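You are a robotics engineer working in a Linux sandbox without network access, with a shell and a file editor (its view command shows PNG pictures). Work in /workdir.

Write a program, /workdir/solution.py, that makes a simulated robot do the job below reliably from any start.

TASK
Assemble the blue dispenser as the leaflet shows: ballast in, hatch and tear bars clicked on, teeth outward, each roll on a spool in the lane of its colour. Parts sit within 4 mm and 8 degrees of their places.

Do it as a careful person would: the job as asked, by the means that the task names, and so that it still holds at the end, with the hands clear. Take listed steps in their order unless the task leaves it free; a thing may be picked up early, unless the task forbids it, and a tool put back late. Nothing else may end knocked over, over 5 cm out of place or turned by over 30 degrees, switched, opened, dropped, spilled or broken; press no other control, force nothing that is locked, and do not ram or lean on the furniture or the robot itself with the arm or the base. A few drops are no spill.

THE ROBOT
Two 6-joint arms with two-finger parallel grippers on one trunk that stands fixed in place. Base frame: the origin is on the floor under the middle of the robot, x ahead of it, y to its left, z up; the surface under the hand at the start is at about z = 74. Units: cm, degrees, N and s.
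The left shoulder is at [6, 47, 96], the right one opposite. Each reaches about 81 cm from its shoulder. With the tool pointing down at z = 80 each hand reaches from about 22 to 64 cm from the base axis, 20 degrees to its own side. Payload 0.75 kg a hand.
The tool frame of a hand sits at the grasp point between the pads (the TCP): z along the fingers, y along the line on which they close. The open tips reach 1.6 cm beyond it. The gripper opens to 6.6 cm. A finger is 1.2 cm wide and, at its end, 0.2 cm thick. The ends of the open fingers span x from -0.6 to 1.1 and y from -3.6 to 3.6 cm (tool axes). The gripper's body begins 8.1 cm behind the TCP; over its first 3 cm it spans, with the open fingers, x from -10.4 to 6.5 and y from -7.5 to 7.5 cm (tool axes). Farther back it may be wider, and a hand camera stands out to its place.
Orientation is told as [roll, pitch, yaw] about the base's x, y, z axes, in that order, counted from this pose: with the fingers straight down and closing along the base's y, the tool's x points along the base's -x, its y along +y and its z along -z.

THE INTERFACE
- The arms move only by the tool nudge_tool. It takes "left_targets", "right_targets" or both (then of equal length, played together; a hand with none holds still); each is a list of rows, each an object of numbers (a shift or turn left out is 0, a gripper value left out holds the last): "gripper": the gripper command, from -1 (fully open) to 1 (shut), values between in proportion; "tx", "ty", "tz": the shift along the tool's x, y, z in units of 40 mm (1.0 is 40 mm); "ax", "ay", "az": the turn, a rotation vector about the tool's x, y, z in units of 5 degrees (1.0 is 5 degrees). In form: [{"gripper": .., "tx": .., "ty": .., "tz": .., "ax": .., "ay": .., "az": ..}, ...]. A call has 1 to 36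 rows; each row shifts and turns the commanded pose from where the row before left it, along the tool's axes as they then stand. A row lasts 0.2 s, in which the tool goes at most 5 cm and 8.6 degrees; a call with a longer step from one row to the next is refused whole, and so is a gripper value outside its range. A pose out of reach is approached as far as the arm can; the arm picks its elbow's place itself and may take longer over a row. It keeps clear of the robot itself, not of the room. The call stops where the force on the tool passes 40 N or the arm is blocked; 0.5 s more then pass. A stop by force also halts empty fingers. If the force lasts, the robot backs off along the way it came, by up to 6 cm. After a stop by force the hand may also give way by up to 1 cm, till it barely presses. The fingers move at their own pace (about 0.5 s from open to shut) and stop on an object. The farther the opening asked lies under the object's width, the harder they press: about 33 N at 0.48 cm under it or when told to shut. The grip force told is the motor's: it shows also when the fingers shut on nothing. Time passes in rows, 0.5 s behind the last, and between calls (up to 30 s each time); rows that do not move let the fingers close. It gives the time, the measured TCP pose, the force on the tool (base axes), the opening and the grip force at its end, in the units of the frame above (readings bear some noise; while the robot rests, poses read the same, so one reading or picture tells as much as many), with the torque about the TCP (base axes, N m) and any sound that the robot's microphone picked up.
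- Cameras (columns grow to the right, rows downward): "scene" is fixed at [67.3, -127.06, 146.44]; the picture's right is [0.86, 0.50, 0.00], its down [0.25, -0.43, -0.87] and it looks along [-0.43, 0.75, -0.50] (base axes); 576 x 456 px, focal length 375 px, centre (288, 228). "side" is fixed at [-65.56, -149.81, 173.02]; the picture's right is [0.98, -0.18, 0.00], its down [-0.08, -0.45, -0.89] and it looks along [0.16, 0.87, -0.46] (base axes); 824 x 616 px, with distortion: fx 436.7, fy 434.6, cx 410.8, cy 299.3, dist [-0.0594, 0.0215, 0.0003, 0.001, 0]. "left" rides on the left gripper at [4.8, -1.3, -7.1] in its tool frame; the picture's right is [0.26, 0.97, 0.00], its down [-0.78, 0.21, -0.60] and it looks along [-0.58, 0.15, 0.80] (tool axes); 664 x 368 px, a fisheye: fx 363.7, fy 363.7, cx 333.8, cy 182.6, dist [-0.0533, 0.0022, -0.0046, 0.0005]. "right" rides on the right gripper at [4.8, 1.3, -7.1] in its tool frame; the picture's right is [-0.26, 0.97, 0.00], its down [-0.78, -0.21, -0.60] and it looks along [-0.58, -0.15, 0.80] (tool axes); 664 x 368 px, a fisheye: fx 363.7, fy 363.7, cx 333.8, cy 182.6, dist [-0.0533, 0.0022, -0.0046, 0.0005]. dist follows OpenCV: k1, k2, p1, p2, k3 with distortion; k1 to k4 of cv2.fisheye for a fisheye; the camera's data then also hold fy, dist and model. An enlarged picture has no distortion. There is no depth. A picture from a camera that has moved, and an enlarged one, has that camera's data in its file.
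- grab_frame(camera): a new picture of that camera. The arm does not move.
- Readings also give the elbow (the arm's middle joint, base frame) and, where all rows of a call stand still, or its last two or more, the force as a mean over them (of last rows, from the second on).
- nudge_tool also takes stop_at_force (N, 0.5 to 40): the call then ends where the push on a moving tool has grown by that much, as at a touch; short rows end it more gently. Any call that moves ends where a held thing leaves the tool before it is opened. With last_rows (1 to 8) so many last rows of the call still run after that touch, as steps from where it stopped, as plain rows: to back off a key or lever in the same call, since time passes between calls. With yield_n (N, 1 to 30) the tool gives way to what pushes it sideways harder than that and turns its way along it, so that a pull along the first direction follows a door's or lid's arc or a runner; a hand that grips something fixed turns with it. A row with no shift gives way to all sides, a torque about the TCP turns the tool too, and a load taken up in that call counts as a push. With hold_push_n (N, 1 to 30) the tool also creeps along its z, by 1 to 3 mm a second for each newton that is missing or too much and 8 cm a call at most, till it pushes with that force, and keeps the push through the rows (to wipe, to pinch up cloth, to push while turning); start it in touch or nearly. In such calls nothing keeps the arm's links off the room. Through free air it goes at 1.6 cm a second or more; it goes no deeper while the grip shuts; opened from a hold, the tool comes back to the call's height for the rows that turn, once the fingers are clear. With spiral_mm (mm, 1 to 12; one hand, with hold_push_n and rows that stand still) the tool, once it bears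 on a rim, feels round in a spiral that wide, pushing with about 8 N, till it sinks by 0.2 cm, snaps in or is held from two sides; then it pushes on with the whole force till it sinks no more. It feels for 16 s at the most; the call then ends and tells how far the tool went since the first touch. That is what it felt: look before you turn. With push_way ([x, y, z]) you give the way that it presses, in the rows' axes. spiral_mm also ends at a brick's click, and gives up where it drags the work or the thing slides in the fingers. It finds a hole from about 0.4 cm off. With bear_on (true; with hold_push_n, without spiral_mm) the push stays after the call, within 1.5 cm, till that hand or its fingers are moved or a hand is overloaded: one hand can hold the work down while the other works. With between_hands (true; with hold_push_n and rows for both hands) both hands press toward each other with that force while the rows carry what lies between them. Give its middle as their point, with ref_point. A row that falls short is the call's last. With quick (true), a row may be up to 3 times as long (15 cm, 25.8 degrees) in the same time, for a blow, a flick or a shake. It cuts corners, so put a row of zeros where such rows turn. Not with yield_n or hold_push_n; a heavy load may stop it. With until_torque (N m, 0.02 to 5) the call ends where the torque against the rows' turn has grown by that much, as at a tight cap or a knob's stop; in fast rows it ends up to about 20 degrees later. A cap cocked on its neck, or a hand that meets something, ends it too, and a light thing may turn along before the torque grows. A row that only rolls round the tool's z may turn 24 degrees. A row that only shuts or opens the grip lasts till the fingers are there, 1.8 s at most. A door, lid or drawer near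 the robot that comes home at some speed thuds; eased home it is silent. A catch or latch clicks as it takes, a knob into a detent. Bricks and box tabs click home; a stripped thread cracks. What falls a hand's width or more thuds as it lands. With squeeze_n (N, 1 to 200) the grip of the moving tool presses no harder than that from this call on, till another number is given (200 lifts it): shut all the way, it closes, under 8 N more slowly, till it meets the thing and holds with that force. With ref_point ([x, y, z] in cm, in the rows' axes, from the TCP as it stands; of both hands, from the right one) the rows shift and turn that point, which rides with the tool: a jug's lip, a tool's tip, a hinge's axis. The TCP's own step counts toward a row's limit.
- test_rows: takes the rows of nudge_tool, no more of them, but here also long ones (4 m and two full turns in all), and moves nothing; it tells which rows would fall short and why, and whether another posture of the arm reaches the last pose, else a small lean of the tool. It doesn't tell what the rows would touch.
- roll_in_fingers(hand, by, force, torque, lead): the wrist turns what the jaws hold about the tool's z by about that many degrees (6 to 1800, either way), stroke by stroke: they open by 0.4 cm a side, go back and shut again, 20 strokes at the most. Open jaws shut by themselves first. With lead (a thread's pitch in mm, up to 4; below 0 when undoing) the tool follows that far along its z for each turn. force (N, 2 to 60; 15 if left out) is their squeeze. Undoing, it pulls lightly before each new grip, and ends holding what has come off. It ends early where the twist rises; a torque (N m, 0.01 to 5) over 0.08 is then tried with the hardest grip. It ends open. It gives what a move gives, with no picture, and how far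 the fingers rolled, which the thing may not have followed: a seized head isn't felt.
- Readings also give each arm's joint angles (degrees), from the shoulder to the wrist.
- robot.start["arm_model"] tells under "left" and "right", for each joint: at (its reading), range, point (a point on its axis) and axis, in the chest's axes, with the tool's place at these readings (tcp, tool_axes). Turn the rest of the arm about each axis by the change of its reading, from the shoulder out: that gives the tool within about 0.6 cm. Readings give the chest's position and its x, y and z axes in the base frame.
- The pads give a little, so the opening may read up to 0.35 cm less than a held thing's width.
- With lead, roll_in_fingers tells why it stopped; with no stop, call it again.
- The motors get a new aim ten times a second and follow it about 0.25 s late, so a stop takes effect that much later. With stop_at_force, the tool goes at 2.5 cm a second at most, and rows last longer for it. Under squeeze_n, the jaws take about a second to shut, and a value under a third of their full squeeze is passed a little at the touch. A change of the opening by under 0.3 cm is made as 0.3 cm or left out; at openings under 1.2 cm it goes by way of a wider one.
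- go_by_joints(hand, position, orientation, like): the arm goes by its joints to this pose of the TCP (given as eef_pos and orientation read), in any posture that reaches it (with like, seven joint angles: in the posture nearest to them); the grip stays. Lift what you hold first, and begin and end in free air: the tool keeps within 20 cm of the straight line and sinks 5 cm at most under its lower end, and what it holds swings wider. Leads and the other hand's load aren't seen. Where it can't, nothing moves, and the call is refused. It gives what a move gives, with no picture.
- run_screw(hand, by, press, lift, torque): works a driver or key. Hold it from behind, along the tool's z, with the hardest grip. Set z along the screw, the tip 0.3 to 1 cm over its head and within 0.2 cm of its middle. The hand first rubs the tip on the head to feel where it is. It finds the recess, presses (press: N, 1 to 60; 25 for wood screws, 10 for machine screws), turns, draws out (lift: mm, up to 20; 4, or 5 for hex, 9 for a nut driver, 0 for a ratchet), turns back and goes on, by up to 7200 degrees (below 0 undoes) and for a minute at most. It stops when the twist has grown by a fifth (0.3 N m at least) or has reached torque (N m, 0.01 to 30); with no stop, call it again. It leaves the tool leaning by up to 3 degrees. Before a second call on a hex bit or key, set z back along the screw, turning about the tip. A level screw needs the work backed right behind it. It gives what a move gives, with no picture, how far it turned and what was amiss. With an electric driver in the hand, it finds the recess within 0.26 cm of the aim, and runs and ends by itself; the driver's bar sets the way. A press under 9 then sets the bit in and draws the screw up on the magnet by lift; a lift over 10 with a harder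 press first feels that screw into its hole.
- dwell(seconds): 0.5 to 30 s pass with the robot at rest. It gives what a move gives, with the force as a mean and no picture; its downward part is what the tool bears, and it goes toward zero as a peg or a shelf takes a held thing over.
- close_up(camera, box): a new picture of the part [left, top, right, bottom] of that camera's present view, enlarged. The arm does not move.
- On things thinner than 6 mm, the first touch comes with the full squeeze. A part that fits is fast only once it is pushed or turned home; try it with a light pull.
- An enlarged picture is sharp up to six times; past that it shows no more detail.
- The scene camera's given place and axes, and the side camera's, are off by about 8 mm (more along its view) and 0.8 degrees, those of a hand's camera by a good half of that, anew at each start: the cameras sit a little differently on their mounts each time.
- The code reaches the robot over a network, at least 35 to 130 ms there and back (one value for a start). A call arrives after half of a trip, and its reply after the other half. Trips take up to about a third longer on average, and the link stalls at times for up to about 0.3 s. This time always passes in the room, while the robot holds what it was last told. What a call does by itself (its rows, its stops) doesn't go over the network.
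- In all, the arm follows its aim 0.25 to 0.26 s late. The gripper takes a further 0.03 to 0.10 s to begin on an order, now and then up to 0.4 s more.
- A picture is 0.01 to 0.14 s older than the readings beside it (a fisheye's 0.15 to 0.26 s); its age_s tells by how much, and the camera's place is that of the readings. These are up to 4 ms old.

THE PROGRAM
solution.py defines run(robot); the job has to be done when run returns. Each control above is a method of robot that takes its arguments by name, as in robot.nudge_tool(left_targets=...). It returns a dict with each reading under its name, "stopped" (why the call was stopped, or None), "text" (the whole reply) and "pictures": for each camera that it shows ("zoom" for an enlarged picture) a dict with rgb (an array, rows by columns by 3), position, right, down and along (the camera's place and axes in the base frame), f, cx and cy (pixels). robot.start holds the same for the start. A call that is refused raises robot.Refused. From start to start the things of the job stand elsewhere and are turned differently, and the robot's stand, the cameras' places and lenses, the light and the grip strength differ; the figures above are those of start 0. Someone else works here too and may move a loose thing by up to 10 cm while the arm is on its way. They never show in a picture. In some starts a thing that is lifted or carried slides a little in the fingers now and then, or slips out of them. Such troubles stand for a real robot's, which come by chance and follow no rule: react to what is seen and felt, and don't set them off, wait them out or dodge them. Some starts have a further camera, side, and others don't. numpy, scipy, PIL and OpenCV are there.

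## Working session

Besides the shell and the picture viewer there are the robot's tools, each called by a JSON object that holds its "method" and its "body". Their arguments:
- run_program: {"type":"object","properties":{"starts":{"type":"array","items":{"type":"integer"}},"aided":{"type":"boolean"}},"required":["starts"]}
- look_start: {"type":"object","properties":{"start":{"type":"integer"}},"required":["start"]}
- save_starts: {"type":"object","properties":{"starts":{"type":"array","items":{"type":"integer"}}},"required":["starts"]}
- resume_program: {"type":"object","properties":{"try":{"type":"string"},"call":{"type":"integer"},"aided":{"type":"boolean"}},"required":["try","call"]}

Start 0 reads:
clock: 0.0
left_eef_pos: [36.46, 29.03, 109.54]
left_orientation: [0.3, 0.6, -0.1]
left_contact_force: [0.4, -0.2, -0.4]
left_ft_torque: [-0.03, -0.07, 0.0]
left_opening: 6.6
left_grasp_force: 0.1
left_joint angles: [30.5, -0.3, 0.0, 83.7, 0.1, 97.4, 30.4]
left_elbow: [10.99, 44.09, 126.0]
right_eef_pos: [35.27, -3.4, 100.75]
right_orientation: [-0.9, 0.5, 0.0]
right_contact_force: [-2.0, -2.3, -0.7]
right_ft_torque: [0.11, -0.06, 0.01]
right_opening: 6.6
right_grasp_force: 0.1
right_joint angles: [56.2, 38.3, 0.0, 42.4, 0.0, 100.4, 56.1]
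right_elbow: [18.91, -27.7, 115.9]
chest position: [0.01, -0.01, 96.01]
chest axes: [[1.0, -0.0005, 0.0], [0.0005, 1.0, 0.0], [0.0, 0.0, 1.0]]
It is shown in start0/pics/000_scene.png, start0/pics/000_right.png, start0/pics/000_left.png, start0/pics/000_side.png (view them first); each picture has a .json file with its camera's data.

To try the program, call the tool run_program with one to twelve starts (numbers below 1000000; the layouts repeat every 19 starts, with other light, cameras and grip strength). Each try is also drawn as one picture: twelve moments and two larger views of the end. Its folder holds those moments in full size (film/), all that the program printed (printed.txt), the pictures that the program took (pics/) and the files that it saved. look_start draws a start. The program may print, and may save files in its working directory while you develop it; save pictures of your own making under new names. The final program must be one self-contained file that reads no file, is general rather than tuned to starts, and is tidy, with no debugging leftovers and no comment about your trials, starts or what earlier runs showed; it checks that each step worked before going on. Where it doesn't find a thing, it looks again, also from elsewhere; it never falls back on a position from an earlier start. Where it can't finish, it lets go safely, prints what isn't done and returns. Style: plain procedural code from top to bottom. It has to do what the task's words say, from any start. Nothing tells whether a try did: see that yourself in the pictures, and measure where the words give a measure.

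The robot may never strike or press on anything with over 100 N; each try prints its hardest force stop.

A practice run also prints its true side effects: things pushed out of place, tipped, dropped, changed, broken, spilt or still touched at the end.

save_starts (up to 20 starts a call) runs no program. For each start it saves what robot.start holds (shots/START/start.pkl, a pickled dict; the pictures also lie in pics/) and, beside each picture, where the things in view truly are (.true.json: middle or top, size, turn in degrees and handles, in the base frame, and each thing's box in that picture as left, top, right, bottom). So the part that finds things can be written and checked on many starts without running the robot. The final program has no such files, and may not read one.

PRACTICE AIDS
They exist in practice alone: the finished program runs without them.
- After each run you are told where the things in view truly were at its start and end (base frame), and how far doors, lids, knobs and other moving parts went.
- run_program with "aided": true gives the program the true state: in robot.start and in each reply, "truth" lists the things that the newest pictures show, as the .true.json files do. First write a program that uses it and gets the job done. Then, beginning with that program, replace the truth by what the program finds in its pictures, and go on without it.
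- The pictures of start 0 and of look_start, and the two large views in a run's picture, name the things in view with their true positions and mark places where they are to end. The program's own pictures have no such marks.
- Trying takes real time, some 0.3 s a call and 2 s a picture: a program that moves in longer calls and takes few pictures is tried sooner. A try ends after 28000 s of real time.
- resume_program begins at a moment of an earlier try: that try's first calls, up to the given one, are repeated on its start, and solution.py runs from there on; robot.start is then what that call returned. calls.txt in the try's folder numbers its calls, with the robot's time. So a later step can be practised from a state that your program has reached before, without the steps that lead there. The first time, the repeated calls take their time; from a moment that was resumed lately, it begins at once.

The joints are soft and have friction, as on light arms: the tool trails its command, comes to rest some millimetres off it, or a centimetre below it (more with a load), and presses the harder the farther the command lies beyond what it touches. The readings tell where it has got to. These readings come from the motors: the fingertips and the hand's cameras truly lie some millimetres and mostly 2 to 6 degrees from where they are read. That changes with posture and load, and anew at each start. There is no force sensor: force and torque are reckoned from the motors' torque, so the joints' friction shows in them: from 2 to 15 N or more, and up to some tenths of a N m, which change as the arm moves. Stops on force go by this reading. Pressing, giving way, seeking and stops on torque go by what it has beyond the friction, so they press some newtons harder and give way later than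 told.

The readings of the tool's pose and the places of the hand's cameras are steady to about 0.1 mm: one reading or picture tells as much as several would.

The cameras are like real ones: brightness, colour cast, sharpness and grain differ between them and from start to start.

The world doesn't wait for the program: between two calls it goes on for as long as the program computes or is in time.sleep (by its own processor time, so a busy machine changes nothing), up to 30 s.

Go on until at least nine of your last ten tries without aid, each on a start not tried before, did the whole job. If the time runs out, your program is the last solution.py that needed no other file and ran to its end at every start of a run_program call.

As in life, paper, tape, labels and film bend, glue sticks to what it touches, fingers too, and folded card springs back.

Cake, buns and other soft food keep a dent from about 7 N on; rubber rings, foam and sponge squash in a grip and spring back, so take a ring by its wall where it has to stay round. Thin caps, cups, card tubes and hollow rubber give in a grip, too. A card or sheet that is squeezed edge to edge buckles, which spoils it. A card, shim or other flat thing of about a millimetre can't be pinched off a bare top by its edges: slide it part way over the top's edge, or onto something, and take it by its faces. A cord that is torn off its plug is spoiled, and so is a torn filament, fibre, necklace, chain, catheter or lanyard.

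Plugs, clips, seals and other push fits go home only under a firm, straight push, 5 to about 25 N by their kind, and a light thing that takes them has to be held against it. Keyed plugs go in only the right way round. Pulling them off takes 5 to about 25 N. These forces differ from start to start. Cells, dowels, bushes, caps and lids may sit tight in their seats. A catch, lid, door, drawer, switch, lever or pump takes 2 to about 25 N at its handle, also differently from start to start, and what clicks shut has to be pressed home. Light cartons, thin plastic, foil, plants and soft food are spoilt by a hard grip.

```bash
cd /workdir; ls -laR . | head -50; cat start0/pics/*.json; nproc; free -g; python3 -V
```

```text
.:
total 16
drwxr-xr-x  4 agent agent 4096 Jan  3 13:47 .
drwxr-xr-x 22 root  root  4096 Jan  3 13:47 ..
drwxr-xr-x  2 agent agent 4096 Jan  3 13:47 pics
drwxr-xr-x  3 agent agent 4096 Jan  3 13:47 start0

./pics:
total 8
drwxr-xr-x 2 agent agent 4096 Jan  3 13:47 .
drwxr-xr-x 4 agent agent 4096 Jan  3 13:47 ..

./start0:
total 12
drwxr-xr-x 3 agent agent 4096 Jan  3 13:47 .
drwxr-xr-x 4 agent agent 4096 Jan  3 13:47 ..
drwxr-xr-x 2 agent agent 4096 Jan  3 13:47 pics

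./start0/pics:
total 1656
drwxr-xr-x 2 agent agent   4096 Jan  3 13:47 .
drwxr-xr-x 3 agent agent   4096 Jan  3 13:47 ..
-rw-r--r-- 1 agent agent    273 Jan  1  1970 000_left.json
-rw-r--r-- 1 agent agent 356706 Jan  1  1970 000_left.png
-rw-r--r-- 1 agent agent    274 Jan  1  1970 000_right.json
-rw-r--r-- 1 agent agent 332657 Jan  1  1970 000_right.png
-rw-r--r-- 1 agent agent    195 Jan  1  1970 000_scene.json
-rw-r--r-- 1 agent agent 400534 Jan  1  1970 000_scene.png
-rw-r--r-- 1 agent agent    276 Jan  1  1970 000_side.json
-rw-r--r-- 1 agent agent 570760 Jan  1  1970 000_side.png
{"position": [31.75, 27.71, 116.78], "right": [-0.2538, 0.9672, 0.0083], "down": [0.7831, 0.2004, 0.5888], "along": [0.5677, 0.1559, -0.8083], "f": 363.7, "cx": 333.8, "cy": 182.6, "fy": 363.7, "dist": [-0.0533, 0.0022, -0.0046, 0.0005], "model": "fisheye", "age_s": 0.198}{"position": [30.56, -2.01, 107.88], "right": [0.257, 0.9663, -0.0166], "down": [0.7813, -0.1976, 0.5921], "along": [0.5688, -0.1651, -0.8057], "f": 363.7, "cx": 333.8, "cy": 182.6, "fy": 363.7, "dist": [-0.0533, 0.0022, -0.0046, 0.0005], "model": "fisheye", "age_s": 0.227}{"position": [67.3, -127.06, 146.44], "right": [0.865, 0.5017, 0.0], "down": [0.2516, -0.4338, -0.8652], "along": [-0.4341, 0.7484, -0.5015], "f": 374.8, "cx": 288.0, "cy": 228.0, "age_s": 0.085}{"position": [-65.56, -149.81, 173.02], "right": [0.9834, -0.1816, 0.0], "down": [-0.0838, -0.4535, -0.8873], "along": [0.1612, 0.8725, -0.4612], "f": 436.7, "cx": 410.8, "cy": 299.3, "fy": 434.6, "dist": [-0.0594, 0.0215, 0.0003, 0.001, 0], "model": "radial", "age_s": 0.068}2
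               total        used        free      shared  buff/cache   available
Mem:               3           0           3           0           0           3
Swap:              0           0           0
Python 3.13.15
```

View /workdir/start0/pics/000_scene.png

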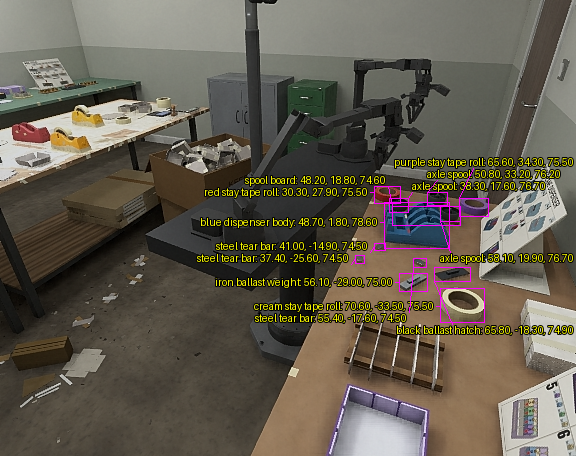

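View /workdir/start0/pics/000_right.png

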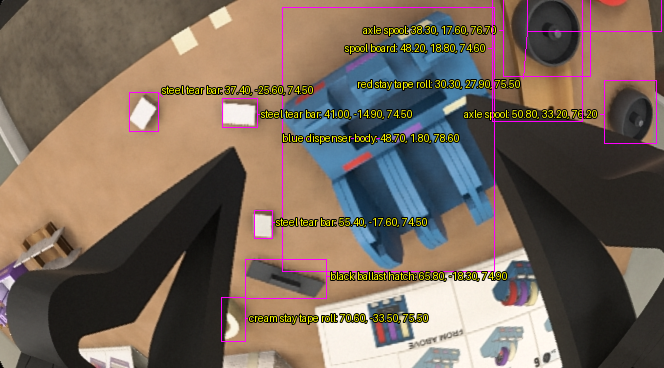

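View /workdir/start0/pics/000_left.png

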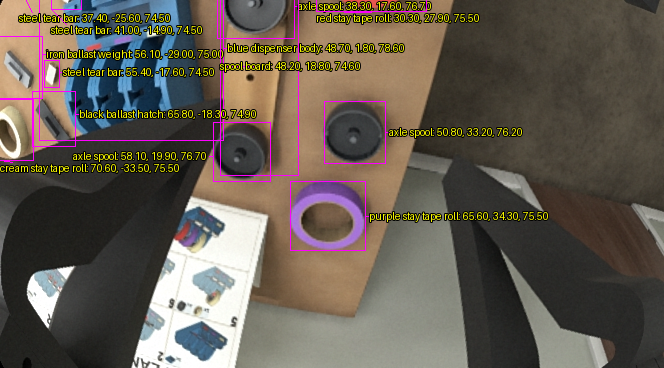

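View /workdir/start0/pics/000_side.png

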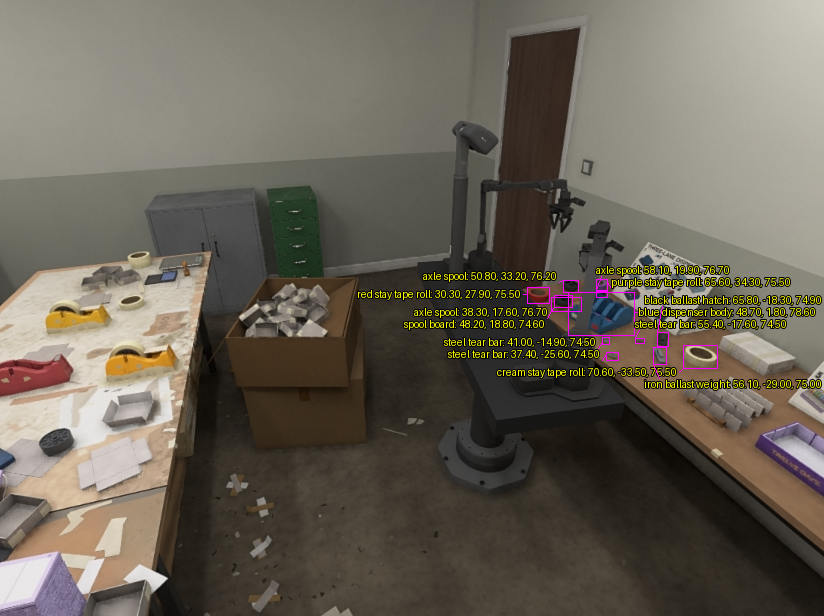

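{"method": "save_starts", "body": {"starts": [0,1,2,3,4,5,6,7,8,9,10,11,12,13,14,15,16,17,18]}}

```text
shots/0: start.pkl, pics/000_scene.true.json, pics/000_right.true.json, pics/000_left.true.json, pics/000_side.true.json
shots/1: start.pkl, pics/000_scene.true.json, pics/000_right.true.json, pics/000_left.true.json, pics/000_side.true.json
shots/2: start.pkl, pics/000_scene.true.json, pics/000_right.true.json, pics/000_left.true.json, pics/000_side.true.json
shots/3: start.pkl, pics/000_scene.true.json, pics/000_right.true.json, pics/000_left.true.json, pics/000_side.true.json
shots/4: start.pkl, pics/000_scene.true.json, pics/000_right.true.json, pics/000_left.true.json, pics/000_side.true.json
shots/5: start.pkl, pics/000_scene.true.json, pics/000_right.true.json, pics/000_left.true.json, pics/000_side.true.json
shots/6: start.pkl, pics/000_scene.true.json, pics/000_right.true.json, pics/000_left.true.json, pics/000_side.true.json
shots/7: start.pkl, pics/000_scene.true.json, pics/000_right.true.json, pics/000_left.true.json, pics/000_side.true.json
shots/8: start.pkl, pics/000_scene.true.json, pics/000_right.true.json, pics/000_left.true.json, pics/000_side.true.json
shots/9: start.pkl, pics/000_scene.true.json, pics/000_right.true.json, pics/000_left.true.json, pics/000_side.true.json
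shots/10: start.pkl, pics/000_scene.true.json, pics/000_right.true.json, pics/000_left.true.json, pics/000_side.true.json
shots/11: start.pkl, pics/000_scene.true.json, pics/000_right.true.json, pics/000_left.true.json, pics/000_side.true.json
shots/12: start.pkl, pics/000_scene.true.json, pics/000_right.true.json, pics/000_left.true.json, pics/000_side.true.json
shots/13: start.pkl, pics/000_scene.true.json, pics/000_right.true.json, pics/000_left.true.json, pics/000_side.true.json
shots/14: start.pkl, pics/000_scene.true.json, pics/000_right.true.json, pics/000_left.true.json, pics/000_side.true.json
shots/15: start.pkl, pics/000_scene.true.json, pics/000_right.true.json, pics/000_left.true.json, pics/000_side.true.json
shots/16: start.pkl, pics/000_scene.true.json, pics/000_right.true.json, pics/000_left.true.json, pics/000_side.true.json
shots/17: start.pkl, pics/000_scene.true.json, pics/000_right.true.json, pics/000_left.true.json, pics/000_side.true.json
shots/18: start.pkl, pics/000_scene.true.json, pics/000_right.true.json, pics/000_left.true.json, pics/000_side.true.json
```

{"method": "look_start", "body": {"start": 1}}

```text
clock: 0.0
left_eef_pos: [38.91, 15.25, 97.51]
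left_orientation: [0.6, 0.6, -0.1]
left_contact_force: [-0.2, -1.2, -0.5]
left_ft_torque: [-0.05, 0.01, 0.02]
left_opening: 6.61
left_grasp_force: 0.0
left_joint angles: [44.0, 21.0, 0.0, 77.4, 0.0, 82.5, 43.9]
left_elbow: [17.8, 35.71, 121.9]
right_eef_pos: [33.76, -10.43, 97.54]
right_orientation: [-0.5, 0.5, 0.1]
right_contact_force: [-0.1, -1.0, 0.1]
right_ft_torque: [0.02, -0.02, -0.02]
right_opening: 6.61
right_grasp_force: 0.1
right_joint angles: [52.8, 21.4, 0.0, 76.7, 0.1, 82.6, 52.6]
right_elbow: [15.99, -33.89, 121.79]
chest position: [0.01, 0.0, 96.0]
chest axes: [[1.0, -0.0004, 0.0], [0.0004, 1.0, 0.0], [0.0, 0.0, 1.0]]
pictures: runs/002_start1/pics/000_scene.png, runs/002_start1/pics/000_right.png, runs/002_start1/pics/000_left.png, runs/002_start1/pics/000_side.png
```

```bash
cd /workdir; ls shots/0 shots/0/pics; cat shots/0/pics/000_scene.true.json; echo; python3 -c "
import pickle
d=pickle.load(open('shots/0/start.pkl','rb'))
for k,v in d.items():
    if k=='pictures':
        for c,p in v.items(): print(c,{kk:(vv.shape if kk=='rgb' else vv) for kk,vv in p.items()})
    else: print(k,repr(v))
"; pip list 2>/dev/null
```

```text
shots/0:
pics
start.pkl

shots/0/pics:
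000_left.json
000_left.png
000_left.true.json
000_right.json
000_right.png
000_right.true.json
000_scene.json
000_scene.png
000_scene.true.json
000_side.json
000_side.png
000_side.true.json
{"time_s": 0.0, "things": [{"name": "blue dispenser body", "centre": [48.7, 1.8, 78.6], "size": [17.8, 21.5, 9.3], "yaw": -71.0, "tilt": 0, "foot_top_z": [74.0, 83.3], "box": [384, 202, 449, 248]}, {"name": "axle spool", "centre": [38.3, 17.6, 76.7], "size": [7.5, 7.5, 4.4], "yaw": 97.0, "tilt": 0, "foot_top_z": [74.5, 78.9], "box": [389, 198, 408, 212]}, {"name": "cream stay tape roll", "centre": [70.6, -33.5, 75.5], "size": [10.8, 10.8, 3.0], "yaw": 12.0, "tilt": 0, "foot_top_z": [74.0, 77.0], "box": [440, 288, 484, 322]}, {"name": "axle spool", "centre": [50.8, 33.2, 76.2], "size": [7.5, 7.5, 4.4], "yaw": -39.0, "tilt": 0, "foot_top_z": [74.0, 78.4], "box": [427, 192, 447, 205]}, {"name": "purple stay tape roll", "centre": [65.6, 34.3, 75.5], "size": [10.8, 10.8, 3.0], "yaw": -18.0, "tilt": 0, "foot_top_z": [74.0, 77.0], "box": [459, 198, 488, 216]}, {"name": "axle spool", "centre": [58.1, 19.9, 76.7], "size": [7.5, 7.5, 4.4], "yaw": 97.0, "tilt": 0, "foot_top_z": [74.5, 78.9], "box": [440, 206, 460, 221]}, {"name": "red stay tape roll", "centre": [30.3, 27.9, 75.5], "size": [10.8, 10.8, 3.0], "yaw": 93.0, "tilt": 0, "foot_top_z": [74.0, 77.0], "box": [374, 186, 400, 203]}, {"name": "iron ballast weight", "centre": [56.1, -29.0, 75.0], "size": [9.8, 2.8, 2.1], "yaw": 65.0, "tilt": 0, "foot_top_z": [74.0, 76.1], "box": [399, 273, 427, 291]}, {"name": "steel tear bar", "centre": [37.4, -25.6, 74.5], "size": [3.4, 2.0, 1.1], "yaw": 122.0, "tilt": 0, "foot_top_z": [74.0, 75.1], "box": [355, 255, 364, 263]}, {"name": "steel tear bar", "centre": [41.0, -14.9, 74.5], "size": [3.4, 2.0, 1.1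], "yaw": 68.0, "tilt": 0, "foot_top_z": [74.0, 75.1], "box": [374, 243, 385, 250]}, {"name": "steel tear bar", "centre": [55.4, -17.6, 74.5], "size": [3.4, 2.0, 1.1], "yaw": 159.0, "tilt": 0, "foot_top_z": [74.0, 75.1], "box": [413, 258, 426, 267]}, {"name": "black ballast hatch", "centre": [65.8, -18.3, 74.9], "size": [10.8, 3.8, 1.8], "yaw": 50.0, "tilt": 0, "foot_top_z": [74.0, 75.8], "box": [434, 267, 470, 281]}, {"name": "spool board", "centre": [48.2, 18.8, 74.6], "size": [7.2, 28.0, 1.2], "yaw": -83.0, "tilt": 0, "foot_top_z": [74.0, 75.2], "box": [392, 206, 460, 225]}]}
stopped None
text 'clock: 0.0\nleft_eef_pos: [36.46, 29.03, 109.54]\nleft_orientation: [0.3, 0.6, -0.1]\nleft_contact_force: [0.4, -0.2, -0.4]\nleft_ft_torque: [-0.03, -0.07, 0.0]\nleft_opening: 6.6\nleft_grasp_force: 0.1\nleft_joint angles: [30.5, -0.3, 0.0, 83.7, 0.1, 97.4, 30.4]\nleft_elbow: [10.99, 44.09, 126.0]\nright_eef_pos: [35.27, -3.4, 100.75]\nright_orientation: [-0.9, 0.5, 0.0]\nright_contact_force: [-2.0, -2.3, -0.7]\nright_ft_torque: [0.11, -0.06, 0.01]\nright_opening: 6.6\nright_grasp_force: 0.1\nright_joint angles: [56.2, 38.3, 0.0, 42.4, 0.0, 100.4, 56.1]\nright_elbow: [18.91, -27.7, 115.9]\nchest position: [0.01, -0.01, 96.01]\nchest axes: [[1.0, -0.0005, 0.0], [0.0005, 1.0, 0.0], [0.0, 0.0, 1.0]]'
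clock 0.0
left_eef_pos [36.46, 29.03, 109.54]
left_orientation [0.3, 0.6, -0.1]
left_contact_force [0.4, -0.2, -0.4]
left_ft_torque [-0.03, -0.07, 0.0]
left_opening 6.6
left_grasp_force 0.1
left_joint angles [30.5, -0.3, 0.0, 83.7, 0.1, 97.4, 30.4]
left_elbow [10.99, 44.09, 126.0]
right_eef_pos [35.27, -3.4, 100.75]
right_orientation [-0.9, 0.5, 0.0]
right_contact_force [-2.0, -2.3, -0.7]
right_ft_torque [0.11, -0.06, 0.01]
right_opening 6.6
right_grasp_force 0.1
right_joint angles [56.2, 38.3, 0.0, 42.4, 0.0, 100.4, 56.1]
right_elbow [18.91, -27.7, 115.9]
chest position [0.01, -0.01, 96.01]
chest axes [[1.0, -0.0005, 0.0], [0.0005, 1.0, 0.0], [0.0, 0.0, 1.0]]
scene {'position': array([  67.3 , -127.06,  146.44]), 'right': array([0.865 , 0.5017, 0.    ]), 'down': array([ 0.2516, -0.4338, -0.8652]), 'along': array([-0.4341,  0.7484, -0.5015]), 'f': 374.8, 'cx': 288.0, 'cy': 228.0, 'age_s': 0.085, 'rgb': (456, 576, 3)}
right {'position': array([ 30.56,  -2.01, 107.88]), 'right': array([ 0.257 ,  0.9663, -0.0166]), 'down': array([ 0.7813, -0.1976,  0.5921]), 'along': array([ 0.5688, -0.1651, -0.8057]), 'f': 363.7, 'cx': 333.8, 'cy': 182.6, 'fy': 363.7, 'dist': array([-0.0533,  0.0022, -0.0046,  0.0005]), 'model': 'fisheye', 'age_s': 0.227, 'rgb': (368, 664, 3)}
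left {'position': array([ 31.75,  27.71, 116.78]), 'right': array([-0.2538,  0.9672,  0.0083]), 'down': array([0.7831, 0.2004, 0.5888]), 'along': array([ 0.5677,  0.1559, -0.8083]), 'f': 363.7, 'cx': 333.8, 'cy': 182.6, 'fy': 363.7, 'dist': array([-0.0533,  0.0022, -0.0046,  0.0005]), 'model': 'fisheye', 'age_s': 0.198, 'rgb': (368, 664, 3)}
side {'position': array([ -65.56, -149.81,  173.02]), 'right': array([ 0.9834, -0.1816,  0.    ]), 'down': array([-0.0838, -0.4535, -0.8873]), 'along': array([ 0.1612,  0.8725, -0.4612]), 'f': 436.7, 'cx': 410.8, 'cy': 299.3, 'fy': 434.6, 'dist': array([-0.0594,  0.0215,  0.0003,  0.001 ,  0.    ]), 'model': 'radial', 'age_s': 0.068, 'rgb': (616, 824, 3)}
arm_model {'left': {'at': [30.49, -0.31, 0.01, 83.69, 0.09, 97.35, 30.38], 'range': [[-175.0, 175.0], [-104.0, 70.0], [0.0, 0.0], [2.0, 178.0], [-175.0, 175.0], [-105.0, 126.0], [-175.0, 175.0]], 'point': [[6.0, 47.0, -4.8], [6.0, 47.0, 0.0], [6.0, 47.0, 0.0], [10.99, 44.06, 30.03], [28.11, 33.98, 32.34], [36.67, 28.94, 33.49], [36.55, 29.0, 23.02]], 'axis': [[0.0, 0.0, -1.0], [0.5074, 0.8617, 0.0], [0.0, 0.0, 0.0], [0.5074, 0.8617, 0.0], [-0.856, 0.504, -0.1153], [0.5075, 0.8616, -0.0016], [0.0118, -0.0051, 0.9999]], 'slides': [False, False, False, False, False, False, False], 'tcp': [36.44, 29.04, 13.52], 'tool_axes': [[-0.9999, 0.0013, 0.011], [0.0014, 1.0, 0.005], [-0.011, 0.0051, -0.9999]]}, 'right': {'at': [56.15, 38.29, 0.0, 42.35, 0.0, 100.38, 56.1], 'range': [[-175.0, 175.0], [-104.0, 70.0], [0.0, 0.0], [2.0, 178.0], [-175.0, 175.0], [-105.0, 126.0], [-175.0, 175.0]], 'point': [[6.0, -47.0, -4.81], [6.0, -47.0, 0.0], [6.0, -47.0, 0.0], [18.96, -27.68, 19.85], [29.95, -11.29, 23.1], [35.45, -3.09, 24.73], [35.34, -3.25, 14.26]], 'axis': [[0.0, 0.0, 1.0], [-0.8305, 0.557, 0.0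], [0.0, 0.0, 0.0], [-0.8305, 0.557, 0.0], [0.5496, 0.8195, 0.1625], [-0.8305, 0.557, -0.0001], [-0.0099, -0.0149, -0.9998]], 'slides': [False, False, False, False, False, False, False], 'tcp': [35.25, -3.39, 4.76], 'tool_axes': [[-1.0, -0.0001, 0.0091], [-0.0003, 0.9999, -0.0149], [-0.0091, -0.0149, -0.9998]]}}
```

View /workdir/runs/002_start1/pics/000_right.png

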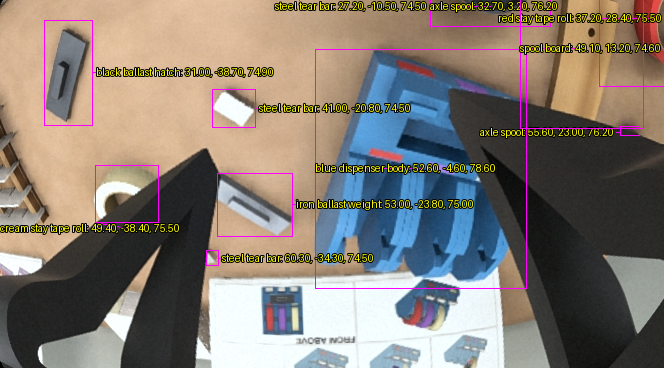

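View /workdir/runs/002_start1/pics/000_scene.png

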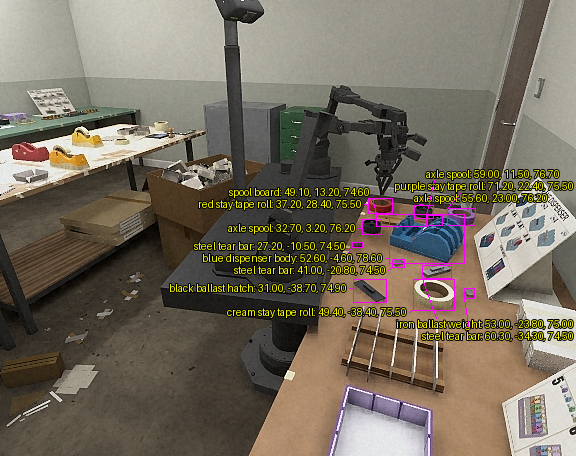

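```bash
cd /workdir; cat > lay.py <<'E'
import json,glob,pickle,sys
def truth(s):
    T={}
    for f in glob.glob(f'shots/{s}/pics/*.true.json'):
        for t in json.load(open(f))['things']:
            T[(t['name'],tuple(t['centre']))]=t
    return sorted(T.values(),key=lambda t:t['name'])
if __name__=='__main__':
  for s in range(19):
    d=pickle.load(open(f'shots/{s}/start.pkl','rb'))
    print('==',s,d['left_eef_pos'],d['right_eef_pos'],d['chest position'],d['chest axes'][0],[k for k in d if isinstance(d[k],dict)], d['scene']['position'],d['scene']['f'], d['right']['f'],d['right']['rgb'].shape)
    for t in truth(s):
        print('  ',t['name'][:22].ljust(22),t['centre'],t['size'],t['yaw'],t['tilt'], {k:v for k,v in t.items() if k not in('name','centre','size','yaw','tilt','box','foot_top_z')} or '')
E
python3 lay.py
```

```text
Traceback (most recent call last):
  File "/workdir/lay.py", line 11, in <module>
    print('==',s,d['left_eef_pos'],d['right_eef_pos'],d['chest position'],d['chest axes'][0],[k for k in d if isinstance(d[k],dict)], d['scene']['position'],d['scene']['f'], d['right']['f'],d['right']['rgb'].shape)
                                                                                                                                      ~^^^^^^^^^
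KeyError: 'scene'
```

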